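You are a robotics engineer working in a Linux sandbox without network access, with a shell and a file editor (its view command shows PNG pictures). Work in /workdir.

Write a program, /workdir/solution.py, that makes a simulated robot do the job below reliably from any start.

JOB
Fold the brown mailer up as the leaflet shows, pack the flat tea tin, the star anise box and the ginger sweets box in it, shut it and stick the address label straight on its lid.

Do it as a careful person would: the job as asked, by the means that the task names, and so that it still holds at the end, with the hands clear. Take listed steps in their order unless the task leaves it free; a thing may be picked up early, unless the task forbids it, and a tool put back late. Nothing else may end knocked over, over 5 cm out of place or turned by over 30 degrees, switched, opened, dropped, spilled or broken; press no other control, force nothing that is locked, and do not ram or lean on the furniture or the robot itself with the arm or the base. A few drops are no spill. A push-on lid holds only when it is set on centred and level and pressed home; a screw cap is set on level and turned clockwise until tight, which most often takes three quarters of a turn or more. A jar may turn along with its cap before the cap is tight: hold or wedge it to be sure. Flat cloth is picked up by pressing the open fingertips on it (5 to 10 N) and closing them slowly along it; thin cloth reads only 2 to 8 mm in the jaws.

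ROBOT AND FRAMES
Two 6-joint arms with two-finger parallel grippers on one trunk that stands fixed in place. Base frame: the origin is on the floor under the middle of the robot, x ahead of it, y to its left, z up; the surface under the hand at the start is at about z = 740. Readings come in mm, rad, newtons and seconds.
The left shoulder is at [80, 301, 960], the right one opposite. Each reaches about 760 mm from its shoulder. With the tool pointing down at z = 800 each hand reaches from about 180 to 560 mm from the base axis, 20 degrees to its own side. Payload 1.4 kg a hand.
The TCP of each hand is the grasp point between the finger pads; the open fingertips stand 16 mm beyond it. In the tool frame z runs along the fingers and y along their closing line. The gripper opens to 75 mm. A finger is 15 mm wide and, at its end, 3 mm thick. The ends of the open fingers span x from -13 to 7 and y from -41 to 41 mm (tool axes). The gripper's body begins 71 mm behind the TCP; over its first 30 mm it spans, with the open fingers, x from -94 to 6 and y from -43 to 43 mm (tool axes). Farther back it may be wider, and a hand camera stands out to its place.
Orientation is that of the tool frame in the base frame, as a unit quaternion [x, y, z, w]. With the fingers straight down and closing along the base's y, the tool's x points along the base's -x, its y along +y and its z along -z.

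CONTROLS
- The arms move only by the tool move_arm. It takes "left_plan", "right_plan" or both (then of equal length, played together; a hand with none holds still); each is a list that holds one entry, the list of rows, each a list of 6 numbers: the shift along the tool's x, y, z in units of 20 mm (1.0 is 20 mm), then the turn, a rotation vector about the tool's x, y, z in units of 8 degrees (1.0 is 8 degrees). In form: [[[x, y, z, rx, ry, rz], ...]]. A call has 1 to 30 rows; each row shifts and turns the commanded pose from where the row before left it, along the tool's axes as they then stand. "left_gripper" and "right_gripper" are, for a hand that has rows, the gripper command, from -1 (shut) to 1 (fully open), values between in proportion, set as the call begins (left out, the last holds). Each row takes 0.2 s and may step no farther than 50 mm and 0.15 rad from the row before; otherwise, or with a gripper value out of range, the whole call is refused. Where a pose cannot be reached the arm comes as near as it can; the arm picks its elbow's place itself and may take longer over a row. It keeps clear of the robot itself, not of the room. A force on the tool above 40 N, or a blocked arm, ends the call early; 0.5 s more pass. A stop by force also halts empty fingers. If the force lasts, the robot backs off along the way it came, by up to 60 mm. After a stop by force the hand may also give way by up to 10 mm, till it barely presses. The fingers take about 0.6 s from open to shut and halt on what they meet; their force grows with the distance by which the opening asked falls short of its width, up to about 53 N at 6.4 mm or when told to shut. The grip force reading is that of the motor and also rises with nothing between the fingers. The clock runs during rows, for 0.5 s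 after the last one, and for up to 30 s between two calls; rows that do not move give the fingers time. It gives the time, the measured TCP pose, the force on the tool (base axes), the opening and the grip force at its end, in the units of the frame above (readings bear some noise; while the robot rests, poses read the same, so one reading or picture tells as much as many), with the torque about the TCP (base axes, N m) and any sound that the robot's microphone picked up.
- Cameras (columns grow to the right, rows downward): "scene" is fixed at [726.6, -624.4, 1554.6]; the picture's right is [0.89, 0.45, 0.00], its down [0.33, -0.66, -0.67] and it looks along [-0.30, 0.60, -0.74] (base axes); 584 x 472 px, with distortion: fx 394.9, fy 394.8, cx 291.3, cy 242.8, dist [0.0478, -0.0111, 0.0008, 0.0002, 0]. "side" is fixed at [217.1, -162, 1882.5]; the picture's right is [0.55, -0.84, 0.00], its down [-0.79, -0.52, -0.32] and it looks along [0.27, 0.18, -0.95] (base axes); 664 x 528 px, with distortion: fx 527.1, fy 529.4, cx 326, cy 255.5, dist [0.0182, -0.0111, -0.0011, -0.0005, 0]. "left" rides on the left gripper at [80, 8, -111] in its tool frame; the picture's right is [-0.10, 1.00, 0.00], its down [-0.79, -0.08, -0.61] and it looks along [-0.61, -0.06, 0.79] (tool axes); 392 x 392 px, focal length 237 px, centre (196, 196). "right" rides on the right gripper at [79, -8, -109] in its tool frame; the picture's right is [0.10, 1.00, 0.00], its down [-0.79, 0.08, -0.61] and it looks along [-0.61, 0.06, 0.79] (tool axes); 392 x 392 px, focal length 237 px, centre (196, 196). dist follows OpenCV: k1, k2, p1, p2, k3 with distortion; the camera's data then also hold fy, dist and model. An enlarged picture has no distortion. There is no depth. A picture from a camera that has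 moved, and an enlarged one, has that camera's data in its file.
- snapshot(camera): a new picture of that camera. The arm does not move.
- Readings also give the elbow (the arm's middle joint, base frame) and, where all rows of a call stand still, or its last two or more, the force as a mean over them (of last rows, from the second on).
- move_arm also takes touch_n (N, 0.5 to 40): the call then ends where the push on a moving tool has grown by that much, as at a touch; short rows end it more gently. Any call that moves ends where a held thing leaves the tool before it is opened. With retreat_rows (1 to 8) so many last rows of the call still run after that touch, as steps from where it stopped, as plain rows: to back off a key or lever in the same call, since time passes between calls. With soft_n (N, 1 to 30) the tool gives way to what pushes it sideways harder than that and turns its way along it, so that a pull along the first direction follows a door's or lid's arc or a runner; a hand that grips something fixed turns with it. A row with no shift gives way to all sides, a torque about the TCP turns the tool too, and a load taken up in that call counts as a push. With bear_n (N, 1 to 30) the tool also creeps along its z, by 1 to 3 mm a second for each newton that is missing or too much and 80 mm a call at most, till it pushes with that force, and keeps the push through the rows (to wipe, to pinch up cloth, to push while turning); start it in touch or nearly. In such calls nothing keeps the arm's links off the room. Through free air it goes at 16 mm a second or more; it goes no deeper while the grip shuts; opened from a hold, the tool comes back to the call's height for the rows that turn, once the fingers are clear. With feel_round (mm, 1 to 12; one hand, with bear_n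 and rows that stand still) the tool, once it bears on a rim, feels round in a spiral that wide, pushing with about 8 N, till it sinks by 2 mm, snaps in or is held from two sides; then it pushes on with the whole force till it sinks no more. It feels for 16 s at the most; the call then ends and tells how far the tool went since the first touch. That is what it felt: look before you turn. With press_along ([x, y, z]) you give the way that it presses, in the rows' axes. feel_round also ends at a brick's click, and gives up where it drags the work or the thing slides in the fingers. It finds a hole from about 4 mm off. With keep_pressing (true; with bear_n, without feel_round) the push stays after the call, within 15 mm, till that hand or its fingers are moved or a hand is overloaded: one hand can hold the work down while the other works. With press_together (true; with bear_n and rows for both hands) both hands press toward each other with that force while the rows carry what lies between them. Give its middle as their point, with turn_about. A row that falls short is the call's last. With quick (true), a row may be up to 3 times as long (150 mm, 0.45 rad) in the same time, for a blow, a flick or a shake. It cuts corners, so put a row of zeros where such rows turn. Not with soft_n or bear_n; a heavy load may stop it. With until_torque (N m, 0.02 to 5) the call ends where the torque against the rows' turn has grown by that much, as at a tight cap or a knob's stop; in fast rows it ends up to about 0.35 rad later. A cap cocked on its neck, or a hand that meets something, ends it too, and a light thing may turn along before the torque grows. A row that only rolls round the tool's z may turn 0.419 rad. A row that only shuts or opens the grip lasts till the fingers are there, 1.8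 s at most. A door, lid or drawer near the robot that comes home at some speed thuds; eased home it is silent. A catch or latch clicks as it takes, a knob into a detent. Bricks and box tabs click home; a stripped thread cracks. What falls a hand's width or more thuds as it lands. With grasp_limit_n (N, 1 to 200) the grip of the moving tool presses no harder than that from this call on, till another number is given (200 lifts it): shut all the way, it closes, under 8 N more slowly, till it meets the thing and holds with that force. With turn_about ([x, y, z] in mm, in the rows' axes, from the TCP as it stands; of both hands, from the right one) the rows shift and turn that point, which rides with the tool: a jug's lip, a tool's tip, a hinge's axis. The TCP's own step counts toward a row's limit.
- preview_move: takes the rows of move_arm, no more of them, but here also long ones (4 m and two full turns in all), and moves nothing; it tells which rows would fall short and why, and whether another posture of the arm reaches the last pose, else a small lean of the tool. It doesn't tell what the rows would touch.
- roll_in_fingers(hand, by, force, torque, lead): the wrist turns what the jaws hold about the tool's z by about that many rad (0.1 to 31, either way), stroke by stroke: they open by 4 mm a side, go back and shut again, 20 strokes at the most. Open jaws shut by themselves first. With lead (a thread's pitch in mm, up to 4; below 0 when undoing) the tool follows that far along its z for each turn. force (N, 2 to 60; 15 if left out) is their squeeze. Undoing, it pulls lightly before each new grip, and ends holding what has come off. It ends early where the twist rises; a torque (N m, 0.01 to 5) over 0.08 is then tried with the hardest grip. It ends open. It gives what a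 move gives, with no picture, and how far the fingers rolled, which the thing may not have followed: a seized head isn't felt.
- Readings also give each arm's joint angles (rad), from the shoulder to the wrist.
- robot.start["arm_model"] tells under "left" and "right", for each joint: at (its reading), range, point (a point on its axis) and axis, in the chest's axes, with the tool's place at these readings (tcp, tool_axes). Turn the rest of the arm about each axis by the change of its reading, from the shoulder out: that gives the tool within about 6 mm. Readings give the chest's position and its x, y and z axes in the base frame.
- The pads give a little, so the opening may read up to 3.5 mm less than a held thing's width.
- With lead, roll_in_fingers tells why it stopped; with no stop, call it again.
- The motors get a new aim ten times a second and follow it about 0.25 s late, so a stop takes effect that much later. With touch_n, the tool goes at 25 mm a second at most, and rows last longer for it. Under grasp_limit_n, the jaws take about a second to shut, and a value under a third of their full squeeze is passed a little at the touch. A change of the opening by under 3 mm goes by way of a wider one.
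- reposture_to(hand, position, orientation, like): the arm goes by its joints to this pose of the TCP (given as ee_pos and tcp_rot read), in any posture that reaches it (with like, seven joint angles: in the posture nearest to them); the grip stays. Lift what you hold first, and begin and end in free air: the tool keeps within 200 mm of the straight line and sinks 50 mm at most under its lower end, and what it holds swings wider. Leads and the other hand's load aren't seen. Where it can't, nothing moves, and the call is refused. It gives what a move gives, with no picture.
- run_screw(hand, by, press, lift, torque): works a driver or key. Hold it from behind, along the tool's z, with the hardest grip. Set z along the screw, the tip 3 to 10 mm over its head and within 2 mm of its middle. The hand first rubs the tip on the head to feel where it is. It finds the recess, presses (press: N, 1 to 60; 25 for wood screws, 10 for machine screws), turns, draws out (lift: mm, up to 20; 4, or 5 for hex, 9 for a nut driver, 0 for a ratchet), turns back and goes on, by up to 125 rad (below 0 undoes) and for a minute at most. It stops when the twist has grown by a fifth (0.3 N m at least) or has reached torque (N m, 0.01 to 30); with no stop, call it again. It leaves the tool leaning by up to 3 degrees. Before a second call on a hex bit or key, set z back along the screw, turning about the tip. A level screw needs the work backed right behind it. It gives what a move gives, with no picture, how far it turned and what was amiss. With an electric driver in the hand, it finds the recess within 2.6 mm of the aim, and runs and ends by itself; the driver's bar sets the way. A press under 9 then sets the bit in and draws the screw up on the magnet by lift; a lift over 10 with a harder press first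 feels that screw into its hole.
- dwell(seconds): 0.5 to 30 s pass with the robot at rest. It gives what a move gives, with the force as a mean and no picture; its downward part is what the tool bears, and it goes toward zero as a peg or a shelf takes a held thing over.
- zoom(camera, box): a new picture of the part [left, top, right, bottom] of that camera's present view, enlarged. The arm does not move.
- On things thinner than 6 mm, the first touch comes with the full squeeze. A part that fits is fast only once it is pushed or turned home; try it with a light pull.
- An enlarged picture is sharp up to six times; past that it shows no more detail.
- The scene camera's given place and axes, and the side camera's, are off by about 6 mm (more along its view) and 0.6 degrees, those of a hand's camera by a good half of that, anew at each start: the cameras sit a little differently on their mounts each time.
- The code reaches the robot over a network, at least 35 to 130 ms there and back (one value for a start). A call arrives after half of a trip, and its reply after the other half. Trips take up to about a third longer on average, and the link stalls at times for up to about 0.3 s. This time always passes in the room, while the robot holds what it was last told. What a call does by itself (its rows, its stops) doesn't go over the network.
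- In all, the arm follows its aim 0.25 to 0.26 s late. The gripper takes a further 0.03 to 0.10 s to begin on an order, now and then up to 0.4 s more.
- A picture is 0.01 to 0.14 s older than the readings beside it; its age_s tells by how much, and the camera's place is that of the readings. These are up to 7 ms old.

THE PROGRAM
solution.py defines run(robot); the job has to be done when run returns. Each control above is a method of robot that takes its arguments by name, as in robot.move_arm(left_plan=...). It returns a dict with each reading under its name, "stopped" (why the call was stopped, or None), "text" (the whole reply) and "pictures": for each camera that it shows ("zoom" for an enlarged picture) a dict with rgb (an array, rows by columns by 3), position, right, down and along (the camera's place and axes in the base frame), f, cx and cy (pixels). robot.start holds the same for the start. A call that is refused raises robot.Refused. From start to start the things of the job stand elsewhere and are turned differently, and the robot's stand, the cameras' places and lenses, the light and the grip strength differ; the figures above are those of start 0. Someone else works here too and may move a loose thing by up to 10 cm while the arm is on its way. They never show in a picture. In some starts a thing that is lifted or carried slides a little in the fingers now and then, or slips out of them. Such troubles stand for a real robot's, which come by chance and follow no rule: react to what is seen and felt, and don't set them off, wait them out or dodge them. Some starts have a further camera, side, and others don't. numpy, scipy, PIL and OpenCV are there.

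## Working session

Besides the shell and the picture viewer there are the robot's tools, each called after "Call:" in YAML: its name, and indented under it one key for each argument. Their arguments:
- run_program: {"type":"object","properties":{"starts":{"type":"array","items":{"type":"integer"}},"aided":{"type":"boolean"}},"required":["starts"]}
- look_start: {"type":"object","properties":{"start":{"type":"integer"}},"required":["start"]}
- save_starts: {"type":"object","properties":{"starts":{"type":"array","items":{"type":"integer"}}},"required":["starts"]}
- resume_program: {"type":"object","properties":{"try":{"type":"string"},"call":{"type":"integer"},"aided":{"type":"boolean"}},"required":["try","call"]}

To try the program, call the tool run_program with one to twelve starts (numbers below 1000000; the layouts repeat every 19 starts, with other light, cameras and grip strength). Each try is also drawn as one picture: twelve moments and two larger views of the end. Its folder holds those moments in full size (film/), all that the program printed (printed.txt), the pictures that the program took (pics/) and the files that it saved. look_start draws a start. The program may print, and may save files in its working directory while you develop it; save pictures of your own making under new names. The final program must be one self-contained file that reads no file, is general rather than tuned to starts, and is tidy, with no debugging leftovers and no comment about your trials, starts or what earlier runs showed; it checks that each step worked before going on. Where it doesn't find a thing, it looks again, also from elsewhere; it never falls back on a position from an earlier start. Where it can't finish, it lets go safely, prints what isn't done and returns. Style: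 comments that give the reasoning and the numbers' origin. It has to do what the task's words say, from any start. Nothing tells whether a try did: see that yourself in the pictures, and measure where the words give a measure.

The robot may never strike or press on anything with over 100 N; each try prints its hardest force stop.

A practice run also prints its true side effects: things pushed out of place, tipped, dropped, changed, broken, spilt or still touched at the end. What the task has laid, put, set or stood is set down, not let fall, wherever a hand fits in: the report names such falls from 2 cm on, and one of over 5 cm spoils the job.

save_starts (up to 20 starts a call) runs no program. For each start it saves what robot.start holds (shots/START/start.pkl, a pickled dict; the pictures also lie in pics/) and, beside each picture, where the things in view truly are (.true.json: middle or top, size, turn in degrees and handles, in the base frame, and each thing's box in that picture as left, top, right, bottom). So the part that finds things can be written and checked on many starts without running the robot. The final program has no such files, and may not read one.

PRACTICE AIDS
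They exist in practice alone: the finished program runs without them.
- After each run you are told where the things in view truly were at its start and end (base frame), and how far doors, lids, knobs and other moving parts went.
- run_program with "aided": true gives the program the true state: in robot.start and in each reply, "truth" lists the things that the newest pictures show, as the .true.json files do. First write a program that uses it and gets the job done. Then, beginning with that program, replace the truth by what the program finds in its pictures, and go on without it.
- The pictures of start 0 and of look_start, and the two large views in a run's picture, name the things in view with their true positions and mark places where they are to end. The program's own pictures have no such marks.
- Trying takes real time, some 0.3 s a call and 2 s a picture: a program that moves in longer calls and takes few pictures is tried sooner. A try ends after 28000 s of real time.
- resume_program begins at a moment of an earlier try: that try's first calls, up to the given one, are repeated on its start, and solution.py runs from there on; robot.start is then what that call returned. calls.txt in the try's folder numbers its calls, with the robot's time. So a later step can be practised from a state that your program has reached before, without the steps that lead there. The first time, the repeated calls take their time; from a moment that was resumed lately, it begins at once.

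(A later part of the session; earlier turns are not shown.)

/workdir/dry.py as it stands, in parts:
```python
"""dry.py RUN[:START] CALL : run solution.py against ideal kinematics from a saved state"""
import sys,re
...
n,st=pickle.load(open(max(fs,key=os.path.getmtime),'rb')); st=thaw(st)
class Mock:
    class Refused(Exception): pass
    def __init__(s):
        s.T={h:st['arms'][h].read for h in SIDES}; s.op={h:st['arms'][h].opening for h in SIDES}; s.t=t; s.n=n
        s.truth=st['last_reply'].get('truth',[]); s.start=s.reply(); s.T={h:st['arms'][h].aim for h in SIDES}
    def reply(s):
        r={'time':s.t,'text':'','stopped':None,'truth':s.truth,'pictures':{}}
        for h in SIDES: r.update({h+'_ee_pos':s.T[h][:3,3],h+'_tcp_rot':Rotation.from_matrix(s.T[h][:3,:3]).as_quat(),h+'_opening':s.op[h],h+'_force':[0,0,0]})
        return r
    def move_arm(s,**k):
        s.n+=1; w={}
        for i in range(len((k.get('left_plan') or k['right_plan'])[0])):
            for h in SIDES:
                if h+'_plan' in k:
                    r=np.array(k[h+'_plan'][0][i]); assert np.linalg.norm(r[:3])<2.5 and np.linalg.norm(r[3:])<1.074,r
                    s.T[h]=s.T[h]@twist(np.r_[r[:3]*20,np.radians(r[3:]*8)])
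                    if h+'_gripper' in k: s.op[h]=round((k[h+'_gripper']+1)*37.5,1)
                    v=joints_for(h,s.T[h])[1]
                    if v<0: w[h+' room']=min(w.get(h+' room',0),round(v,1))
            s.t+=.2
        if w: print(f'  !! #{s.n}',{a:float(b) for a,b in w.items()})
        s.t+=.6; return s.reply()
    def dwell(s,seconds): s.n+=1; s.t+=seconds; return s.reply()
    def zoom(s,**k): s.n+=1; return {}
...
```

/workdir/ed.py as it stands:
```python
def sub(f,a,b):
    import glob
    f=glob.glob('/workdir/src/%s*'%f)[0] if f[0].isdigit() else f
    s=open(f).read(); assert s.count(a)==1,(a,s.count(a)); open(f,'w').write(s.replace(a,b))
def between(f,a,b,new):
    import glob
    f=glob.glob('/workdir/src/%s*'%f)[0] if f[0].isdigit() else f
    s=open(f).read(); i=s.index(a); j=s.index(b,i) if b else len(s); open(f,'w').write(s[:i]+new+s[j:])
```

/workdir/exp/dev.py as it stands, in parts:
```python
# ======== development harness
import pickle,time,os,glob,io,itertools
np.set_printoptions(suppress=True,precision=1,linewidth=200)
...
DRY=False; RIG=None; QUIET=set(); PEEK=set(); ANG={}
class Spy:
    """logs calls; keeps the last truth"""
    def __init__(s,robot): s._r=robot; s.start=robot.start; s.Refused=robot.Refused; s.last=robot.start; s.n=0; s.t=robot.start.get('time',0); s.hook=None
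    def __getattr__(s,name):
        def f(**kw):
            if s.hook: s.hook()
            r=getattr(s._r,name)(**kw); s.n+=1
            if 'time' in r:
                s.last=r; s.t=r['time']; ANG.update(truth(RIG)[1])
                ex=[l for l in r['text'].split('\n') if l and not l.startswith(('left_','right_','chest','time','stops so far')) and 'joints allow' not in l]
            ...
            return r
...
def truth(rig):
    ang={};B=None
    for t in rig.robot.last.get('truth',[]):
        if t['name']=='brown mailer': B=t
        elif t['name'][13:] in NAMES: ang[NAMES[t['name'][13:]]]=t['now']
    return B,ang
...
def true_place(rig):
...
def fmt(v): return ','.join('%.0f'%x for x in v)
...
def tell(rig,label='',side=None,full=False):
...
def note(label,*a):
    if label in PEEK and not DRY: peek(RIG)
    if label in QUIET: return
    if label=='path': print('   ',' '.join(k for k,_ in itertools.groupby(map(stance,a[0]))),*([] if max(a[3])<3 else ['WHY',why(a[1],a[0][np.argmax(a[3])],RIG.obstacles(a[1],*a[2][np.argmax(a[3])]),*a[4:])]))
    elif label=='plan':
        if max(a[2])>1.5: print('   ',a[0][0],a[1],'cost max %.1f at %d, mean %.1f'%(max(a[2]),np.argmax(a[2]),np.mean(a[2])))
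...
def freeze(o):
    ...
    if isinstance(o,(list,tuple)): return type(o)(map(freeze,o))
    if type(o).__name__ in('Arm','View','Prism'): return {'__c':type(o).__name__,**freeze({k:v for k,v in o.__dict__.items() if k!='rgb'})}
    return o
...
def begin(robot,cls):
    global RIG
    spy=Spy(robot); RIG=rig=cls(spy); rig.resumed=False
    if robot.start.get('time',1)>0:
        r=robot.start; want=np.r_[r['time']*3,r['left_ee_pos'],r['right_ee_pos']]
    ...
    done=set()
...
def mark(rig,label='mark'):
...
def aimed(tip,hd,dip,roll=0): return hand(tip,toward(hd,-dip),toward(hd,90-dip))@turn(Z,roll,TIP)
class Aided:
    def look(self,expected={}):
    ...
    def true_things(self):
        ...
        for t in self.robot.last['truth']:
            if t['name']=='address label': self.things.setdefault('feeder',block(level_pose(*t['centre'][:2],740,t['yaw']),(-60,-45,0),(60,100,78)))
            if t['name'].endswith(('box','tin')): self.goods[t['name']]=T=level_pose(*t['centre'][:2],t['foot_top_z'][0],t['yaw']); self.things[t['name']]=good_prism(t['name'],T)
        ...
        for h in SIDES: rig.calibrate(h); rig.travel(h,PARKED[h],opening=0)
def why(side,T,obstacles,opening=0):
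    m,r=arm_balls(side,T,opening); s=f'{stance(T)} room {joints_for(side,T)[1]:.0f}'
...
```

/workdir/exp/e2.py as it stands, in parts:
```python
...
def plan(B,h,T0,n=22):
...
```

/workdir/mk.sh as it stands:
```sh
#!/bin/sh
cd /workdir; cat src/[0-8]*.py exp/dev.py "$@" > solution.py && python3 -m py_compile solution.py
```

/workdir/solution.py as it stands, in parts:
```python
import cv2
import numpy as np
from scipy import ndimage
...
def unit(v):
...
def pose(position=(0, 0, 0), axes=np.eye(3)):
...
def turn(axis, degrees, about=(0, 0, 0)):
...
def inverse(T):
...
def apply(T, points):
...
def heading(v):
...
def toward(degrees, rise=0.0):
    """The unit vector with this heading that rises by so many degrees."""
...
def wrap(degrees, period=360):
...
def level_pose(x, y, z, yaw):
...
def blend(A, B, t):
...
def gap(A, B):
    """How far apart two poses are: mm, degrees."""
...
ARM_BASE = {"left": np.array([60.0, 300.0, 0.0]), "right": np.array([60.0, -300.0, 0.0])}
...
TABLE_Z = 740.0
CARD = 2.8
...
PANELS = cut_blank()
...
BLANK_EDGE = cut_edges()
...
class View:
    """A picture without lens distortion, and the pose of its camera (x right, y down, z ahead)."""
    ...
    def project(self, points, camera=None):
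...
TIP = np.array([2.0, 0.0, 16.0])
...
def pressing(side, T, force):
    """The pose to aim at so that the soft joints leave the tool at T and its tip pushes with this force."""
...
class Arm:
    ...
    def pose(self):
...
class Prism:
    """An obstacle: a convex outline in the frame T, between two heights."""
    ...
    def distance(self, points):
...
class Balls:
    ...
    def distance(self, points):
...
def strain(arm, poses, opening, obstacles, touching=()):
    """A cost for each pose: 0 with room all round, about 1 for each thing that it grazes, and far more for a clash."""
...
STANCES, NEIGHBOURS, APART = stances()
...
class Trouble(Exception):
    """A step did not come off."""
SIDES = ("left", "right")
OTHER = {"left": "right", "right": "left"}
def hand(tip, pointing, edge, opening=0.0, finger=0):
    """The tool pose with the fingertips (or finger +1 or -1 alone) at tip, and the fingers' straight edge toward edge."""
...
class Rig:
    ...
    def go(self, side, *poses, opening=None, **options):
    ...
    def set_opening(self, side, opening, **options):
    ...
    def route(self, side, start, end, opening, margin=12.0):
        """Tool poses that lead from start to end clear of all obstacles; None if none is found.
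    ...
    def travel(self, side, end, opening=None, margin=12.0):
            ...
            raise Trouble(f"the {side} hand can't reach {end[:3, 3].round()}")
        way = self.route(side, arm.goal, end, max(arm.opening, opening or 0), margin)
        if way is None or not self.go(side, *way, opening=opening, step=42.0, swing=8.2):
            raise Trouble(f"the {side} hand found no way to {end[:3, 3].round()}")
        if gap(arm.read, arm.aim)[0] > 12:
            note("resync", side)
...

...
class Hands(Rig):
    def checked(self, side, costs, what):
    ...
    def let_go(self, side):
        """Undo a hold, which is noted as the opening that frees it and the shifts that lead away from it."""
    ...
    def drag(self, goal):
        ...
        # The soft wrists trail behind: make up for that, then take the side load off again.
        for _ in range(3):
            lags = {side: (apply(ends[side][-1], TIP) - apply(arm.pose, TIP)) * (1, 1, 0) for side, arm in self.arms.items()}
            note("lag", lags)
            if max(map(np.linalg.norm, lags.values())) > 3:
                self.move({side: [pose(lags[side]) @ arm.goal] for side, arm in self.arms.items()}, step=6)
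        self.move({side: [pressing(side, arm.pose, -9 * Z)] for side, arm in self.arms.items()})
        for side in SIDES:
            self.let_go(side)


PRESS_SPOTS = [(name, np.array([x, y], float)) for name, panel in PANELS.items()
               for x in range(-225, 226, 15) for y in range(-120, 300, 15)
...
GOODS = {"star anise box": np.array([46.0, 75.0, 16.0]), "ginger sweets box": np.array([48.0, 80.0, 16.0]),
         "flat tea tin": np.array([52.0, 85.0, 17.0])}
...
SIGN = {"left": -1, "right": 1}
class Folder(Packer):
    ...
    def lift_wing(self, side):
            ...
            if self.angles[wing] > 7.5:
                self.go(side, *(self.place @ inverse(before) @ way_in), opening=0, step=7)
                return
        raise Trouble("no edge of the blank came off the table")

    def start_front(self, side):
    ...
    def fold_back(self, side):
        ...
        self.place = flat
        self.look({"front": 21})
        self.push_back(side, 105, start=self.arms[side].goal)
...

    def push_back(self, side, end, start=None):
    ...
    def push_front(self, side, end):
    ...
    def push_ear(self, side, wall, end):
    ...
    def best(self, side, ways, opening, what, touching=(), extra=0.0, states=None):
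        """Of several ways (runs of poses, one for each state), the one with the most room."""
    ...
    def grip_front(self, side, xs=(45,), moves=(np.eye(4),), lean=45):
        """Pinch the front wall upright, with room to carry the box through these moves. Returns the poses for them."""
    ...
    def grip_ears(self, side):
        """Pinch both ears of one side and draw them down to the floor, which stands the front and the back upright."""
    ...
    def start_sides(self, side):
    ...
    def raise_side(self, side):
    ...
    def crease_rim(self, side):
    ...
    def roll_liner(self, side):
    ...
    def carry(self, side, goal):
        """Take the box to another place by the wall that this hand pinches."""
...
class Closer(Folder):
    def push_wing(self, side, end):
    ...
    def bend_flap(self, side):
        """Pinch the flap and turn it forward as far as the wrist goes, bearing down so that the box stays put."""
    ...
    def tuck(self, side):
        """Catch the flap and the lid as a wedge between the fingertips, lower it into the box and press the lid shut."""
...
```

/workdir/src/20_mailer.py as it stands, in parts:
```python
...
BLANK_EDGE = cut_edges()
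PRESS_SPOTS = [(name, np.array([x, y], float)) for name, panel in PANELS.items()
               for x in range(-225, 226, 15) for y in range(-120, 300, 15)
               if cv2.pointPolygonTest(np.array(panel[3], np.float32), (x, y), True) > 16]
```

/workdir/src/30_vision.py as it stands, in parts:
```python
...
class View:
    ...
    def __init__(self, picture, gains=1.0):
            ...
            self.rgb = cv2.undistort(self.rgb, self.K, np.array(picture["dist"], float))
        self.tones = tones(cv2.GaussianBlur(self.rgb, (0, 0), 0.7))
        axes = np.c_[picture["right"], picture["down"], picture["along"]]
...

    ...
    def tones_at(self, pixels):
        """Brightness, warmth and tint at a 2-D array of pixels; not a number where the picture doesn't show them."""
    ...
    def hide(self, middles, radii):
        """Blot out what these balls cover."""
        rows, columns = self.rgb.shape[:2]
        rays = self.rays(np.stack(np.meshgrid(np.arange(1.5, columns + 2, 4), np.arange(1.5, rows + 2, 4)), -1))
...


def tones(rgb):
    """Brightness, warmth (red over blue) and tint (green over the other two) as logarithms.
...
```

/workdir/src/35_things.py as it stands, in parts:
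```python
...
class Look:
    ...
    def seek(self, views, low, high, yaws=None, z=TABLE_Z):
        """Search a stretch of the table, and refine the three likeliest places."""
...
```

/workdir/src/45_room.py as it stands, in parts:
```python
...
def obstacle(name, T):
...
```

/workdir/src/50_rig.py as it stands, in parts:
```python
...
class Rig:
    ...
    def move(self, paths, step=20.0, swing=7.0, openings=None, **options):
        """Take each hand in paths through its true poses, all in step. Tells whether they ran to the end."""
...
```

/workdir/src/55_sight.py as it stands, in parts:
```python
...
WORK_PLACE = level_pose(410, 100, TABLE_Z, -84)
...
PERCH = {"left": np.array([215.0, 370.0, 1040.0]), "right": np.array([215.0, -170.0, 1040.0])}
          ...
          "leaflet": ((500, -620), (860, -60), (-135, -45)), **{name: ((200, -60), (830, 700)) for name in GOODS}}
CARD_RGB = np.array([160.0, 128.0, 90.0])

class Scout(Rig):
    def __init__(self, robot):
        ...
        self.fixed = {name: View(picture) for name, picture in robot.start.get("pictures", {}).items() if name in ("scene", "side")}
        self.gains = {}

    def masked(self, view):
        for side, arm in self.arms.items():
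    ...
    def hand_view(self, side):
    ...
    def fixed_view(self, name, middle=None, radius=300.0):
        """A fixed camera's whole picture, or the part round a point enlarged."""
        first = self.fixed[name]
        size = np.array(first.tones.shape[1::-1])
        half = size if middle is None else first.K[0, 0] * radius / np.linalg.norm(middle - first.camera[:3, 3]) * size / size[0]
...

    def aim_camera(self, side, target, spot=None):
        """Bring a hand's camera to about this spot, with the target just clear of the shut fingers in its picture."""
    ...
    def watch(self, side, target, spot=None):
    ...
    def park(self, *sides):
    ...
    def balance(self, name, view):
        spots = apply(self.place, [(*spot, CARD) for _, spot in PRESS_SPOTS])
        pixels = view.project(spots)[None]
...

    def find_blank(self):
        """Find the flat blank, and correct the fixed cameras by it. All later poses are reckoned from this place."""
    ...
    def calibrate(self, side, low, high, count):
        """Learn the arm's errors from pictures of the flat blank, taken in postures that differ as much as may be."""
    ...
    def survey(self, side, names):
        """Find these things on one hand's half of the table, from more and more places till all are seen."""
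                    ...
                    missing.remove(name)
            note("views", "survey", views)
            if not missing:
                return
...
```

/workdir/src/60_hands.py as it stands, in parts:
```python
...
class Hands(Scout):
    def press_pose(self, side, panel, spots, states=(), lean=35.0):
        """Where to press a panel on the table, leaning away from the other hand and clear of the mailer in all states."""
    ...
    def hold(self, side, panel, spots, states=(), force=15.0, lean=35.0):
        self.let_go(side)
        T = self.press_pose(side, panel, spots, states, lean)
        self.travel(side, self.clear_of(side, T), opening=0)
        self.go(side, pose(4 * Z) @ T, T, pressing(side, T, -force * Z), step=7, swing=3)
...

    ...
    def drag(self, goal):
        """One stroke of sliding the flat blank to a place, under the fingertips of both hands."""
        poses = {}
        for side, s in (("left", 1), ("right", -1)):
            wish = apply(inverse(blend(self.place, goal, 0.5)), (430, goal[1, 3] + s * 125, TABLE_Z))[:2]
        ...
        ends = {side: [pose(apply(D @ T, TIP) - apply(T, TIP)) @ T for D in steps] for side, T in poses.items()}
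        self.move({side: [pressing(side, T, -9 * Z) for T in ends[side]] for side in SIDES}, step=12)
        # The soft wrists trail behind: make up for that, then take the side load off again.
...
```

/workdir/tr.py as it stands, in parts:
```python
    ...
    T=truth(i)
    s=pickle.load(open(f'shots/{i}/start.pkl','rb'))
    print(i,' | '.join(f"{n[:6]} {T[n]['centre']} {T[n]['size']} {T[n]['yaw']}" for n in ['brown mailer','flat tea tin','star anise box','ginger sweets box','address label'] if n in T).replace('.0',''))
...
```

```bash
cd /workdir; cat > src/65_goods.py <<'E'


# ---------------------------------------------------------------- the goods

# The fingers' taper keeps them from the side walls, so the two boxes lie side by side and the tin goes across them.
PACKED = {"ginger sweets box": (29, 0, CARD), "star anise box": (-30, 0, CARD), "flat tea tin": (0, 0, CARD + 16)}


def good_grasp(tilt, cant):
    """Across the width, leaning by tilt toward the camera's side, the lowest fingertip corner 2.5 mm over the base."""
    height = 2.5 + 5 * abs(np.sin(np.radians(tilt))) + 33 * abs(np.sin(np.radians(cant)))
    return pose(height * Z) @ turn(Y, cant) @ hand((0, 0, 0), toward(90, tilt - 90), -Y)


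GRASPS, GRASP_COSTS = map(np.array, zip(*[(turn(Z, end) @ good_grasp(tilt, cant), abs(cant) / 3)
                                          for tilt in (-30, -15, 0, 15, 27, 33, 45) for cant in (0, -5, 5) for end in (0, 180)]))


class Packer(Hands):
    """The goods lie on the left, so the left hand deals with them."""

    def grasp_costs(self, name, T, slack):
        obstacles = self.obstacles("left")
        obstacles.pop(name, None)
        return strain(self.arms["left"], T @ GRASPS, GOODS[name][0] + slack, obstacles, ["table", "floor"])

    def spot_good(self, name, near, reach):
        """Look for a good with the left hand's camera from where that is. Tells whether it is there."""
        view = self.hand_view("left")
        T, shares = LOOKS[name].seek([view], near[:2, 3] - reach, near[:2, 3] + reach, z=near[2, 3])
        note("found", name, T, shares)
        if shares[0] > 0.35:
            self.things[name] = T @ turn(Z, 180 * (gap(T, near)[1] > 90))
        return shares[0] > 0.35

    def draw_near(self, name):
        """Slide a good within reach under the fingertips. Pressed at its near end, it trails lengthwise."""
        side, T, base = "left", self.things[name], ARM_BASE["left"] + TABLE_Z * Z
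        obstacles = [o for other, o in self.obstacles(side).items() if other not in (name, "table")]
        shifts = np.array([d * toward(a) for d in range(40, 241, 40) for a in range(0, 360, 12)])
        track = T[:3, 3] + np.linspace(0.2, 1, 9)[:, None, None] * shifts
        crowded = np.maximum(58 - np.min([o.distance(track) for o in obstacles], 0), 0)
        shift = shifts[np.argmin(((np.linalg.norm(track[-1] - base, axis=1) - 450) / 60) ** 2 + np.mean(crowded ** 2, 0) / 20
                                 + np.linalg.norm(shifts, axis=1) / 200 + 9 * ~self.on_table(track[-1]))]
        inset = GOODS[name] / 2 - 11
        tip = apply(T, (*np.clip(T[:3, :3].T @ shift, -inset, inset)[:2], GOODS[name][2]))
        pressed = pose(tip - STANCES @ TIP, STANCES)
        ways = np.stack([pose(v) @ pressed for v in (25 * Z, 0 * Z, shift, shift + 25 * Z)], 1)
        way = self.best(side, ways, 0, "reach the " + name, [name, "table"], 2 * STANCES[:, 2] @ unit((0.36, 0, 1)))
        self.travel(side, way[0], opening=0)
        self.go(side, way[1], pressing(side, way[1], -6 * Z), step=6)
        self.go(side, pressing(side, way[2], 3 * unit(shift) - 6 * Z), way[2], way[3], step=10, swing=3)
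        self.things[name] = pose(shift) @ T
        self.aim_camera(side, self.things[name][:3, 3])
        self.spot_good(name, pose(shift / 2) @ T, 160)

    def take(self, name, goals):
        """Grasp a good such that it can be set down at one of these poses. Returns that pose and the grasp."""
        side, width = "left", GOODS[name][0]
        goals = np.array([goal @ turn(Z, end) for goal in goals for end in (0, 180)])
        at_goals = np.array([self.grasp_costs(name, goal, 6) for goal in goals]) + GRASP_COSTS
        self.checked(side, [at_goals.min()], f"set the {name} down")
        for _ in range(7):
            T = self.things[name]
            costs = at_goals + self.grasp_costs(name, T, 18)
            if costs.min() > at_goals.min() + 5:
                self.draw_near(name)
                continue
            i, j = np.unravel_index(costs.argmin(), costs.shape)
            self.travel(side, pose(50 * Z) @ T @ GRASPS[j], opening=75)
            if not self.spot_good(name, T, 110):
                self.survey(side, [name])
            elif max(gap(T, self.things[name])) < 8:
                grasp = self.things[name] @ GRASPS[j]
                self.go(side, pose(25 * Z) @ grasp, grasp, opening=width + 18, step=10)
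                self.set_opening(side, 0, grasp_limit_n=30)
                self.go(side, pose(25 * Z) @ grasp, step=10)
                note("gripped", side)
                if self.holds(name):
                    return goals[i], GRASPS[j]
                self.go(side, pose(50 * Z) @ grasp, opening=75, grasp_limit_n=200)
        raise Trouble(f"the {name} could not be picked up")

    def holds(self, name):
        return -5 < self.arms["left"].opening - GOODS[name][0] < 3

    def transfer(self, name, goals, rise):
        """Take a good to whichever of these poses suits the arm best, coming down on it from rise mm above."""
        side = "left"
        for _ in range(4):
            goal, grasp = self.take(name, goals)
            there = goal @ grasp
            del self.things[name]
            self.go(side, pose(20 * Z) @ self.arms[side].goal)
            self.travel(side, pose(rise * Z) @ there, margin=30)
            if self.holds(name):
                self.go(side, pose(10 * Z) @ there, pose(4 * Z) @ there, pose(-Z) @ there, step=14)
            self.set_opening(side, GOODS[name][0] + 7, grasp_limit_n=200)
            note("set", side)
            self.go(side, pose(rise * Z) @ there)
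            if self.spot_good(name, goal, 30):
                return
            self.survey(side, [name])
        raise Trouble(f"the {name} did not get to its place")

    def pack(self, name):
        self.transfer(name, [self.place @ pose(PACKED[name])], 100 - PACKED[name][2])

    def slide_plan(self):
        """The places through which the flat blank is slid to the work place, and the points that its edge passes."""
        middle = pose(65 * Y)
        start, end = self.place @ middle, WORK_PLACE @ middle
        fewest = int(np.ceil(max(np.divide(gap(start, end), (130, 40)))))
        standing = [obstacle(name, T) for name, T in self.things.items() if name not in GOODS]
        plans = []
        for n, x, y, delay in itertools.product(range(fewest, fewest + 3), (-30, 0, 30), (-40, 0, 40, 80), (1, 0.7, 1.4)):
            stops = [pose(blend(start, end, t)[:3, 3] + np.array([x, y, 0]) * (0 < t < 1), blend(start, end, t ** delay)[:3, :3])
                     @ inverse(middle) for t in np.linspace(0, 1, n + 1)]
            legs = list(zip(stops, stops[1:]))
            swept = np.concatenate([apply(blend(*leg, u), BLANK_EDGE[0][::5]) for leg in legs for u in (0.25, 0.5, 0.75, 1)])
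            cost = n + np.hypot(x, y) / 100 + sum(max(*np.divide(gap(*leg), (150, 42)), 1) - 1 for leg in legs) * 8
            plans.append((cost + sum(max(22 - o.distance(swept).min(), 0) for o in standing) / 4, stops[1:], swept))
        return min(plans, key=lambda plan: plan[0])[1:]

    def clear_table(self, swept):
        """Set aside the goods that the blank would run into, or that would hinder the hand at the work place."""
        passing, lying = cKDTree(swept), cKDTree(apply(WORK_PLACE, BLANK_EDGE[0]))
        base = ARM_BASE["left"] + TABLE_Z * Z

        def leeway(spots):
            return np.minimum(passing.query(spots)[0] - 62, lying.query(spots)[0] - 100)

        grid = np.array([(x, y, TABLE_Z) for x in range(280, 620, 20) for y in range(380, 700, 20)])
        free = (abs(np.linalg.norm(grid - base, axis=1) - 435) < 125) & (leeway(grid) > 8)
        grid = grid[free & np.all([self.on_table(grid + 45 * toward(a)) for a in range(0, 360, 45)], 0)]
        for name in sorted(GOODS, key=lambda name: np.linalg.norm(self.things[name][:3, 3] - base)):
            if leeway(self.things[name][:3, 3]) < 0:
                apart = cKDTree([self.things[other][:3, 3] for other in GOODS if other != name]).query(grid)[0]
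                spots = grid[np.argsort(grid[:, 1] + 0.3 * grid[:, 0] + 20 * np.maximum(108 - apart, 0))[:4]]
                self.transfer(name, [level_pose(*spot, heading(spot - base) + 90) for spot in spots], 50)

    def lay_out(self):
        """Bring the blank to the work place."""
        for _ in range(4):
            if max(np.divide(gap(self.place, WORK_PLACE), (12, 4))) < 1:
                return
            stops, swept = self.slide_plan()
            self.clear_table(swept)
            for stop in stops:
                self.drag(stop)
                if max(np.divide(gap(self.place, stop), (30, 12))) > 1:
                    break
        raise Trouble("the blank did not slide to the work place")
E
cat > src/78_label.py <<'E'


# ---------------------------------------------------------------- the label

# Where the leaflet's view from above has it.
LABEL_ON_LID = pose((20, 0, 70.5))
# The jaws pinch the end that juts out of the feeder. That end stays straight, and the paper bends 18 mm farther on.
LABEL_PINCH, LABEL_BEND = -33.0, -15.0


def label_pinch(tilt, skew, flip):
    """The hand's pose in the frame of a label that lies flat but for its pinched end."""
    return turn(X, -tilt, LABEL_BEND * Y) @ hand(LABEL_PINCH * Y, toward(90 + skew), flip * X)


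def label_raised(slope):
    """The shift of the pinched end when the label stands on its far edge at this slope."""
    return pose((LABEL_SIZE[1] / 2 - LABEL_BEND) * (Y + toward(-90, slope)))


class Labeller(Closer):
    def spot_label(self, side, near, reach):
        """Look at the label's place from close by. Returns its pose there, or None."""
        spot = near[:3, 3] + 215 * Z + 95 * unit((ARM_BASE[side] - near[:3, 3]) * (1, 1, 0))
        yaw = heading(near[:3, 0])
        T, shares = LOOKS["feeder"].seek([self.watch(side, near[:3, 3], spot)], near[:2, 3] - reach, near[:2, 3] + reach,
                                         (yaw - 60, yaw + 60), near[2, 3] - LABEL_ON_FEEDER[2, 3])
        note("found", "feeder", T, shares)
        return T @ LABEL_ON_FEEDER if shares[0] > 0.5 else None

    def take_label(self):
        """Peel the label off the feeder. Returns the hand's pose in its frame for laying it."""
        side, goal = "right", self.place @ LABEL_ON_LID
        for _ in range(4):
            label = self.spot_label(side, self.things["feeder"] @ LABEL_ON_FEEDER, 110)
            if label is None:
                self.survey(side, ["feeder"])
                continue
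            self.things["feeder"] = label @ inverse(LABEL_ON_FEEDER)
            # The lower finger goes under the jutting end and raises it to the hand's tilt; only then do the jaws shut.
            openings = (32, 32, 24, 8, 0, 0, 0, 0)

            def way(take, lay, *grasp):
                T, upper = label_pinch(take, *grasp), toward(90, 90 - take)
                tip = apply(T, TIP)
                lower = [(0, -62, -7), (0, -33, -7), tip - 5 * Z, tip, tip + Z]
                poses = [label @ pose(at + opening / 2 * upper - tip) @ T for at, opening in zip(lower, openings)]
                # It hangs 7 degrees steeper than the jaws.
                laying = [goal @ shift @ label_pinch(lay, *grasp) for shift in (pose(25 * Z) @ label_raised(lay + 7), np.eye(4))]
                return poses + [label @ pose((0, 22, 75)) @ T] + laying

            choices = list(itertools.product((40, 48, 56), (24, 32, 40), range(-24, 57, 8), (1, -1)))
            poses = self.best(side, [way(*choice) for choice in choices], openings, "take the label", ["lid", "feeder"],
                              [(skew / 60) ** 2 + (take - lay) / 80 for take, lay, skew, _ in choices])
            self.travel(side, poses[0], opening=openings[0], margin=25)
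            for T, opening in zip(poses[1:5], openings[1:]):
                self.go(side, T, opening=opening, step=7)
                note("label", side)
            self.go(side, *(pose(z * Z + z * z / 250 * label[:3, 1]) @ poses[4] for z in (10, 25, 45)), poses[5], step=6)
            note("label", side)
            return inverse(goal) @ poses[-1]
        raise Trouble("the label did not come off the feeder")

    def lay_label(self, pinch):
        """Set the label's far edge on the lid, lower the rest, and let go while the other hand pins it."""
        side, goal = "right", self.place @ LABEL_ON_LID
        slope = np.degrees(np.arccos(abs(pinch[2, 1]))) + 7
        self.travel(side, goal @ pose(25 * Z) @ label_raised(slope) @ pinch, margin=40)
        note("label", side)
        self.go(side, *(goal @ label_raised(a) @ pinch for a in np.linspace(slope, 1, 6)), step=6)
        note("label", side)
        self.dab(OTHER[side], goal, [(0, 32), (0, 12), (0, -6)])
        self.go(side, goal @ pose(-4 * Y) @ pinch, opening=9)
        self.go(side, goal @ pose((0, -20, -4)) @ pinch, goal @ pose((0, -45, 5)) @ pinch, step=6)
        self.park(side)
        self.dab(OTHER[side], goal, [(x, y) for y in (-22, -38, 0, 20, 38) for x in (0, -21, 21)])
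        self.park(OTHER[side])

    def dab(self, side, frame, spots):
        """Press on these spots one after another, and stay on the last. Wiping would drag the box along."""
        if side in self.holding:
            T = self.arms[side].pose
            self.go(side, T, pose(8 * Z) @ T)
        else:
            pressed = pose(apply(frame, (*spots[0], 0)) - STANCES @ TIP, STANCES)
            last = frame[:3, :2] @ np.subtract(spots[-1], spots[0])
            above, T, _ = self.best(side, np.stack([pose(v) @ pressed for v in (25 * Z, 0 * Z, last)], 1), 0,
                                    "press the label", ["lid"], 3 * STANCES[:, 2, 2])
            self.travel(side, above, opening=0)
        path = []
        for spot in spots:
            T = pose(apply(frame, (*spot, 0)) - T[:3, :3] @ TIP, T[:3, :3])
            path += [pose(7 * Z) @ T, T, *3 * [pressing(side, T, -7 * Z)], T, pose(7 * Z) @ T]
        self.go(side, *path[:-2], step=22)
        self.holding[side] = 0, [0 * Z, 30 * Z]
E
cat > src/80_job.py <<'E'


# ---------------------------------------------------------------- the job

class Job(Labeller):
    def get_bearings(self):
        self.park("right", "left")
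        self.find_blank()
        for side, s in SIGN.items():
            # While the table is unknown the hand stays high and near the body.
            self.calibrate(side, PERCH[side] + (30, -150, -110), PERCH[side] + (210, 150, -10), 3)
            self.survey(side, list(GOODS) if side == "left" else ["feeder", "leaflet"])
            self.park(side)
        for side in SIDES:
            middle = (self.place[:3, 3] + WORK_PLACE[:3, 3]) / 2
            self.calibrate(side, middle + (-220, -220, 45), middle + (220, 220, 160), 10)
            self.park(side)
        self.look()

    def raise_walls(self):
        self.lift_wing("left")
        self.start_front("left")
        self.fold_back("left")
        self.push_front("left", 105)
        self.push_front("left", 149)
        self.push_back("left", 142)

    def fold_ears(self):
        for side in SIDES:
            self.park(side)
            self.grip_front(OTHER[side])
            self.look()
            for wall in ("back", "front"):
                self.push_ear(side, wall, 138)

    def fold_left(self):
        self.start_sides("right")
        self.carry("right", WORK_PLACE)
        self.grip_front("right")
        self.look()
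        self.raise_side("left")
        self.crease_rim("left")
        self.push_back("left", 94)
        self.grip_ears("right")
        self.roll_liner("left")

    def fold_right(self):
        self.set_opening("left", 0)
        self.park("right")
        self.look()
        self.raise_side("right")
        self.roll_liner("right")
        self.park("left", "right")
        self.look()

    def pack_goods(self):
        for name in PACKED:
            self.pack(name)
        self.look()

    def shut(self):
        for side in ("right", "left"):
            self.grip_front(OTHER[side], (30, 45))
            self.look()
            self.push_wing(side, 138)
            self.park(OTHER[side])
        self.look()
        self.bend_flap("right")
        self.tuck("left")

    def stick_label(self):
        self.lay_label(self.take_label())
        self.look()
E
python3 - <<'E'
from ed import *
sub('00','import cv2\n','import itertools\n\nimport cv2\n')
sub('60','''        for side in SIDES:
            self.let_go(side)
''','''        for side in SIDES:
            self.let_go(side)
        self.place = goal
        self.look(slid=30)
''')
sub('55','''        self.gains = {}
''','''        self.gains = {}
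        self.table_seen = np.zeros(len(TABLE_GRID), bool)
''')
sub('55','''CARD_RGB =''','''TABLE_GRID = np.array([(x, y, TABLE_Z) for x in range(150, 1100, 10) for y in range(-800, 1000, 10)])
CARD_RGB =''')
sub('55','''            note("views", "survey", views)
''','''            for view in views[-2:]:
                light, warmth, _ = view.tones_at(view.project(TABLE_GRID).reshape(95, -1, 2))
                self.table_seen |= ndimage.binary_opening((warmth < -0.03) & (light > 4.2), np.ones((5, 5))).ravel()
            note("views", "survey", views)
''')
open('src/55_sight.py','a').write('''
    def on_table(self, points):
        """The table top is convex, so it covers the hull of all that was seen of it."""
        return Prism(np.eye(4), TABLE_GRID[self.table_seen, :2], 0, 2000).distance(points) < 0
''')
sub('50','''        way = self.route(side, arm.goal, end, max(arm.opening, opening or 0), margin)
        if way is None or not self.go(side, *way, opening=opening, step=42.0, swing=8.2):
            raise Trouble(f"the {side} hand found no way to {end[:3, 3].round()}")
''','''        for _ in range(3):
            way = self.route(side, arm.goal, end, max(arm.opening, opening or 0), margin)
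            if way is None:
                margin /= 2
            elif self.go(side, *way, opening=opening, step=42.0, swing=8.2):
                break
        else:
            raise Trouble(f"the {side} hand found no way to {end[:3, 3].round()}")
''')
sub('70','''                self.go(side, *(self.place @ inverse(before) @ way_in), opening=0, step=7)
''','''                way_in = self.place @ inverse(before) @ way_in
                self.travel(side, way_in[0], opening=0)
                self.go(side, *way_in[1:], step=7)
''')
sub('70','self.look({"front": 21})','self.look({"front": 21}, stay=side)')
between('exp/dev.py','class Aided:','def why(','''LOOKN=[0]
def dump(rig,kind,views,**more):
    if DRY: return
    os.makedirs('/workdir/looks',exist_ok=True)
    vs=[{'K':v.K,'camera':v.camera,'given':v.given,'png':cv2.imencode('.png',np.clip(v.rgb*.8,0,255).astype(np.uint8))[1],'mask':np.packbits(np.isnan(v.tones[...,0]))} for v in views]
    pickle.dump({'views':vs,'table':rig.table_seen,'things':rig.things,**more},open(f'/workdir/looks/{rig.tag}_{rig.robot.n:04d}_{kind}.pkl','wb'))
def undump(f):
    d=pickle.load(open(f,'rb')); V=[]
    for s in d['views']:
        v=View.__new__(View); v.K,v.camera,v.given=s['K'],s['camera'],s['given']; v.rgb=cv2.imdecode(s['png'],1).astype(np.float32)/.8
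        v.tones=tones(cv2.GaussianBlur(v.rgb,(0,0),.7)); v.tones[np.unpackbits(s['mask'])[:v.rgb.size//3].reshape(v.rgb.shape[:2])>0]=np.nan; V.append(v)
    d['views']=V; return d
class Aided:
    def look(self,expected={},slid=5,stay=None):
        self.angles={**self.angles,**expected}
        for h in SIDES:
            if h not in self.holding and h!=stay: self.park(h)
        if DRY: return
        views=[]; seen={}; prior=self.place,dict(self.angles)
        for c in [*SIDES,*self.fixed]:
            views.append(self.hand_view(c) if c in SIDES else self.fixed_view(c,apply(self.place,(0,50,60)),290))
            seen.update({t['name']:t for t in self.robot.seen})
        self.robot.last['truth']=list({**{t['name']:t for t in self.robot.last['truth']},**seen}.values())
        t,ang=truth(self); ANG.update(ang); self.angles.update(ang); self.place=true_place(self); tell(self,'look')
        dump(self,'look',views,prior=prior,expected=expected,slid=slid,place=self.place,angles=dict(self.angles),fresh=list(ang),tilt=t and t['tilt'],holding=list(self.holding),who=sys._getframe(1).f_code.co_name)
''')
sub('exp/dev.py','import pickle,time','import sys,traceback,pickle,time')
sub('exp/dev.py',"            if 'time' in r:\n","            s.seen=r.get('truth',[]); s.things.update({t['name']:t for t in s.seen})\n            if 'left_ee_pos' in r and name not in('snapshot','zoom'):\n")
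sub('exp/dev.py',"s.hook=None\n","s.hook=None; s.seen=[]; s.things={t['name']:t for t in robot.start.get('truth',[])}\n")
sub('exp/dev.py',"    elif label=='plan':","""    elif label=='views': dump(RIG,a[0],a[1])
    elif label=='learn': RIG.__dict__.setdefault('learnt',[]).append('%s%.0f/%.1f'%(a[0][0],*a[1]))
    elif label=='found':
        t=RIG.robot.things.get({'feeder':'address label','leaflet':'mailer leaflet'}.get(a[0],a[0])); e=np.r_[(a[1]@(LEAFLET_SHEET if a[0]=='leaflet' else np.eye(4)))[:2,3],heading(a[1][:3,0])]
        if t: e-=[*t['centre'][:2],t['yaw']]; e[2]=wrap(e[2],LOOKS[a[0]].period)
        print('    found',a[0][:6],'err' if t else 'at',fmt(e),'sh',fmt(a[2]*100))
    elif label=='plan':""")
sub('exp/dev.py',"rig.resumed=False\n","rig.resumed=False; rig.tag=time.strftime('%d%H%M')+'-%04d'%(abs(int(np.sum(robot.start['pictures']['scene']['position'])*10))%10000 if 'scene' in robot.start.get('pictures',{}) else 0)\n")
sub('exp/dev.py',"if k!='rgb'})}","if k not in('rgb','tones')})}")
sub('55','size = np.array(first.tones.shape[1::-1])','size = first.size')
sub('30','''        self.tones = tones(''','''        self.size = np.array(self.rgb.shape[1::-1])
        self.tones = tones(''')
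sub('30','rows, columns = self.rgb.shape[:2]','columns, rows = self.size')
sub('exp/dev.py',"        v.tones=tones(","        v.size=np.array(v.rgb.shape[1::-1]); v.tones=tones(")
E
cat > exp/a.py <<'E'
class J(Aided,Job): pass
STEPS='get_bearings lay_out raise_walls fold_ears fold_left fold_right pack_goods shut stick_label'.split()
def run(robot,first=None,last='stick_label'):
    rig=begin(robot,J); QUIET.update(['under','path','lag','pry','push','up','set','lid','drawn','fixed'])
    print('tag',rig.tag)
    for s in STEPS[STEPS.index(first or getattr(rig,'next',STEPS[0])):STEPS.index(last)+1]:
        try: getattr(rig,s)()
        except Trouble as e: print('TROUBLE',s,e,[f.name for f in traceback.extract_tb(e.__traceback__)][2:]); break
        if s=='get_bearings': print(' '.join(rig.learnt))
        rig.next=(STEPS+[None])[STEPS.index(s)+1]; mark(rig,s)
    mark(rig,'end')
E
cat > dry2.py <<'E'
"""dry2.py layouts... : whole pipeline on ideal kinematics"""
import sys,json
from tr import truth as tt
exec(open('solution.py').read()); DRY=True
if os.environ.get('WP'): WORK_PLACE=level_pose(*eval(os.environ['WP']))
src=open('dry.py').read(); exec(src[src.index('class Mock'):src.index('t0=time')])
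LEAF={0:(700,-219,-84),1:(593,-330,-110),2:(714,-268,-85),3:(579,-457,-72),4:(649,-294,-83),5:(602,-430,-89),6:(670,-439,-101),7:(720,-267,-96),8:(709,-424,-96),9:(769,-390,-91),10:(700,-300,-90),11:(662,-321,-88),12:(652,-221,-87),13:(599,-290,-109),14:(694,-366,-104),15:(662,-330,-90),16:(673,-579,-78),17:(633,-380,-98),18:(706,-161,-91)}
class D(J):
    def spot_good(s,name,near,reach):
        if reach==30: s.things[name]=near
        return True
    def holds(s,name): return True
    def on_table(s,p): return (p[...,0]>270)&(p[...,1]<680)
    def spot_label(s,side,near,reach): s.aim_camera(side,near[:3,3],near[:3,3]+215*Z+95*unit((ARM_BASE[side]-near[:3,3])*(1,1,0))); return near
    def draw_near(s,name): a=s.things[name]; J.draw_near(s,name); print('    drew',name[:4],fmt(a[:2,3]),'->',fmt(s.things[name][:2,3]))
    def transfer(s,name,*a): J.transfer(s,name,*a); print('    moved',name[:4],fmt(s.things[name][:2,3])) if a[1]==50 else 0
    def drag(s,g): print('    drag',fmt(g[:2,3]),int(heading(g[:3,0]))); J.drag(s,g)
for i in map(int,sys.argv[3:]):
    st0=pickle.load(open(f'shots/{i}/start.pkl','rb')); T=tt(i)
    m=Mock.__new__(Mock); m.t=0; m.n=0; m.truth=[]; m.start=st0; m.op={h:75 for h in SIDES}
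    RIG=rig=D(m); m.T={h:rig.arms[h].aim for h in SIDES}; m.last=st0; m.hook=lambda:0
    lp=lambda n:level_pose(*T[n]['centre'][:2],740,T[n]['yaw'])
    rig.place=lp('brown mailer') if sys.argv[1]=='lay_out' else WORK_PLACE; rig.angles=dict.fromkeys(list(PANELS)[1:],0.)
    rig.things={**{n:lp(n) if sys.argv[1]=='lay_out' else level_pose(330+110*k,480,740,110) for k,n in enumerate(GOODS)},'feeder':lp('address label'),'leaflet':level_pose(*LEAF[i][:2],740,LEAF[i][2])}
    if sys.argv[1]=='stick_label': rig.angles=dict.fromkeys(rig.angles,90.)
    QUIET.update(['under','path','lag','pry']); 
    if os.environ.get('V'): QUIET.remove('path')
    print('== layout',i,fmt(rig.place[:2,3]),T['brown mailer']['yaw']); t0=time.time()
    try:
        rig.park('right','left')
        for s in STEPS[STEPS.index(sys.argv[1]):STEPS.index(sys.argv[2])+1]: getattr(rig,s)()
    except Trouble as e: print('    TROUBLE',e,[f.name for f in traceback.extract_tb(e.__traceback__)][1:])
    print('    %d calls %.0f s cpu %.0f'%(m.n,m.t,time.time()-t0))
E
./mk.sh exp/a.py; export OMP_NUM_THREADS=1 OPENBLAS_NUM_THREADS=1; python3 dry2.py lay_out lay_out 0 1 2 3 4 5 6 7 8 9 > /tmp/o0 2>&1 & python3 dry2.py lay_out lay_out 10 11 12 13 14 15 16 17 18 >/tmp/o1 2>&1; wait; cat /tmp/o0 /tmp/o1 | tr '\n' ';' | sed 's/== /\n/g; s/  */ /g'
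```

```text
layout 0 465,142 118.0; moved star 320,480; moved ging 560,500; drag 449,250 157; drag 422,251 -163; drag 404,224 -123; drag 410,100 -84; !! #60 {'right room': -6.7}; !! #61 {'right room': -6.2}; !! #62 {'right room': -5.2}; !! #64 {'right room': -6.5}; 66 calls 167 s cpu 4;
layout 1 340,54 -105.0; drew flat 249,297 -> 323,525; moved flat 600,380; moved star 340,440; moved ging 480,440; drag 410,100 -84; 44 calls 98 s cpu 2;
layout 2 387,133 -91.0; moved flat 340,440; drag 410,100 -84; 22 calls 52 s cpu 1;
layout 3 358,-37 -121.0; moved star 340,440; moved ging 540,380; drag 350,67 -98; drag 410,100 -84; 42 calls 97 s cpu 2;
layout 4 428,95 -82.0; moved flat 340,440; moved ging 540,380; drag 410,100 -84; 31 calls 63 s cpu 1;
layout 5 351,77 -101.0; moved flat 340,440; moved ging 580,380; drag 410,100 -84; 31 calls 62 s cpu 1;
layout 6 403,-96 -89.0; moved flat 340,440; moved star 600,400; moved ging 480,440; drag 406,2 -86; drag 410,100 -84; 51 calls 110 s cpu 2;
layout 7 458,29 -120.0; moved flat 340,440; drag 410,100 -83; 23 calls 57 s cpu 1;
layout 8 456,-78 -116.0; moved flat 340,440; moved star 540,380; moved ging 460,460; drag 401,56 -103; drag 410,100 -84; 51 calls 115 s cpu 2;
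layout 9 420,-100 -52.0; moved flat 340,440; moved star 540,380; moved ging 460,460; drag 413,-1 -68; drag 410,100 -83; 51 calls 112 s cpu 2;
layout 10 408,74 -109.0; moved flat 340,440; drag 410,100 -84; 22 calls 49 s cpu 1;
layout 11 459,90 -118.0; drag 410,100 -84; 13 calls 38 s cpu 1;
layout 12 344,92 -97.0; moved star 340,440; moved ging 540,380; drag 410,100 -84; 31 calls 63 s cpu 1;
layout 13 415,121 -56.0; moved ging 600,380; drag 410,100 -84; 23 calls 55 s cpu 1;
layout 14 430,-9 -54.0; moved flat 340,440; moved ging 520,420; drag 410,100 -84; 31 calls 62 s cpu 1;
layout 15 434,121 -132.0; moved flat 340,440; moved star 580,420; drew ging 711,170 -> 672,178; moved ging 480,460; drag 419,158 -113; drag 410,100 -84; 55 calls 127 s cpu 2;
layout 16 362,-35 -116.0; moved star 340,440; moved flat 540,380; drew ging 665,58 -> 545,266; moved ging 460,460; drag 384,33 -100; drag 410,100 -84; 55 calls 137 s cpu 2;
layout 17 348,15 -107.0; moved flat 540,380; moved ging 340,440; moved star 460,460; drag 410,100 -84; 40 calls 79 s cpu 1;
layout 18 496,230 164.0; moved ging 500,500; drag 423,248 -158; drag 390,201 -121; drag 410,100 -84; 44 calls 116 s cpu 2;
```

```bash
cd /workdir; python3 - <<'E'
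from ed import *
between('60','        poses = {}\n        for side, s in (("left", 1)','        self.move({side: [pressing(side, T, -9','''        ends, places = {}, [blend(self.place, goal, t) for t in np.linspace(0, 1, 11)]
        for side, s in SIGN.items():
            wish = apply(inverse(places[5]), (420, min(goal[1, 3], 110) - s * 125, TABLE_Z))[:2]
            spot = PRESS_SPOTS[np.argmin(np.linalg.norm(PRESS_SPOTS - wish, axis=1))]
            tips = np.array([apply(place, (*spot, CARD + 1)) for place in places])
            T = self.best(side, pose(tips[::5] - (STANCES @ TIP)[:, None], STANCES[:, None]), 0, "slide the blank", [*PANELS, "table"],
                          6 * STANCES @ unit((0.36, 0, 1)) @ toward(-100 * s, 70), [(place, self.angles) for place in places[::5]])[0]
            self.press(side, T, 9)
            ends[side] = pose(tips[1:] - tips[0]) @ self.arms[side].pose
''')
sub('60','''        T = self.press_pose(side, panel, spots, states, lean)
        self.travel''','''        self.press(side, self.press_pose(side, panel, spots, states, lean), force)

    def press(self, side, T, force):
        self.travel''')
between('20','PRESS_SPOTS',None,'''PRESS_SPOTS = np.array([(x, y) for *_, outline in PANELS.values() for x in range(-225, 226, 15) for y in range(-120, 300, 15)
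                        if cv2.pointPolygonTest(np.array(outline, np.float32), (x, y), True) > 16], float)
''')
sub('55','for _, spot in PRESS_SPOTS','for spot in PRESS_SPOTS')
sub('80','''        self.carry("right", WORK_PLACE)
''','''        self.carry("right", WORK_PLACE)
''')
E
./mk.sh exp/a.py; export OMP_NUM_THREADS=1 OPENBLAS_NUM_THREADS=1; (python3 dry2.py lay_out lay_out 0 18;python3 dry2.py stick_label stick_label $(seq 0 18)) > /tmp/o0 2>&1 & python3 dry2.py raise_walls shut 18 5 >/tmp/o1 2>&1; wait; cat /tmp/o0 /tmp/o1 | tr '\n' ';' | sed 's/== /\n/g; s/  */ /g'
```

```text
layout 0 465,142 118.0; moved star 320,480; moved ging 560,500; drag 449,250 157; drag 422,251 -163; drag 404,224 -123; drag 410,100 -84; 64 calls 143 s cpu 5;
layout 18 496,230 164.0; moved ging 500,500; drag 423,248 -158; drag 390,201 -121; drag 410,100 -84; 44 calls 99 s cpu 4;
layout 0 410,100 118.0; 23 calls 75 s cpu 2;
layout 1 410,100 -105.0; r take the label cost max 15.9 at 0, mean 3.9; TROUBLE the right hand has no room to take the label ['stick_label', 'take_label', 'best', 'checked']; 3 calls 9 s cpu 0;
layout 2 410,100 -91.0; 23 calls 78 s cpu 2;
layout 3 410,100 -121.0; r take the label cost max 3.8 at 0, mean 0.7; 23 calls 78 s cpu 2;
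layout 4 410,100 -82.0; 23 calls 78 s cpu 2;
layout 5 410,100 -101.0; 23 calls 78 s cpu 2;
layout 6 410,100 -89.0; r take the label cost max 7.2 at 7, mean 1.0; 23 calls 80 s cpu 3;
layout 7 410,100 -120.0; 23 calls 81 s cpu 2;
layout 8 410,100 -116.0; 23 calls 79 s cpu 2;
layout 9 410,100 -52.0; r take the label cost max 7.2 at 7, mean 1.0; 24 calls 80 s cpu 3;
layout 10 410,100 -109.0; 23 calls 77 s cpu 2;
layout 11 410,100 -118.0; 23 calls 77 s cpu 2;
layout 12 410,100 -97.0; 23 calls 80 s cpu 3;
layout 13 410,100 -56.0; r take the label cost max 1.8 at 0, mean 0.4; 23 calls 77 s cpu 3;
layout 14 410,100 -54.0; r take the label cost max 7.2 at 7, mean 1.0; 23 calls 80 s cpu 3;
layout 15 410,100 -132.0; 23 calls 78 s cpu 2;
layout 16 410,100 -116.0; r take the label cost max 7.2 at 7, mean 1.0; 24 calls 81 s cpu 3;
layout 17 410,100 -107.0; 23 calls 76 s cpu 2;
layout 18 410,100 164.0; 23 calls 76 s cpu 2;
layout 18 410,100 164.0; l fold the flap cost max 4.0 at 0, mean 2.1; l fold the front cost max 5.2 at 0, mean 0.8; r hold the front wall cost max 10000.0 at 2, mean 1001.0; TROUBLE the right hand has no room to hold the front wall ['fold_left', 'start_sides', 'grip_front', 'best', 'checked']; 92 calls 334 s cpu 34;
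layout 5 410,100 -101.0; l fold the flap cost max 4.0 at 0, mean 2.1; l fold the front cost max 5.2 at 0, mean 0.8; r hold the front wall cost max 10000.0 at 2, mean 1001.0; TROUBLE the right hand has no room to hold the front wall ['fold_left', 'start_sides', 'grip_front', 'best', 'checked']; 92 calls 336 s cpu 30;
```

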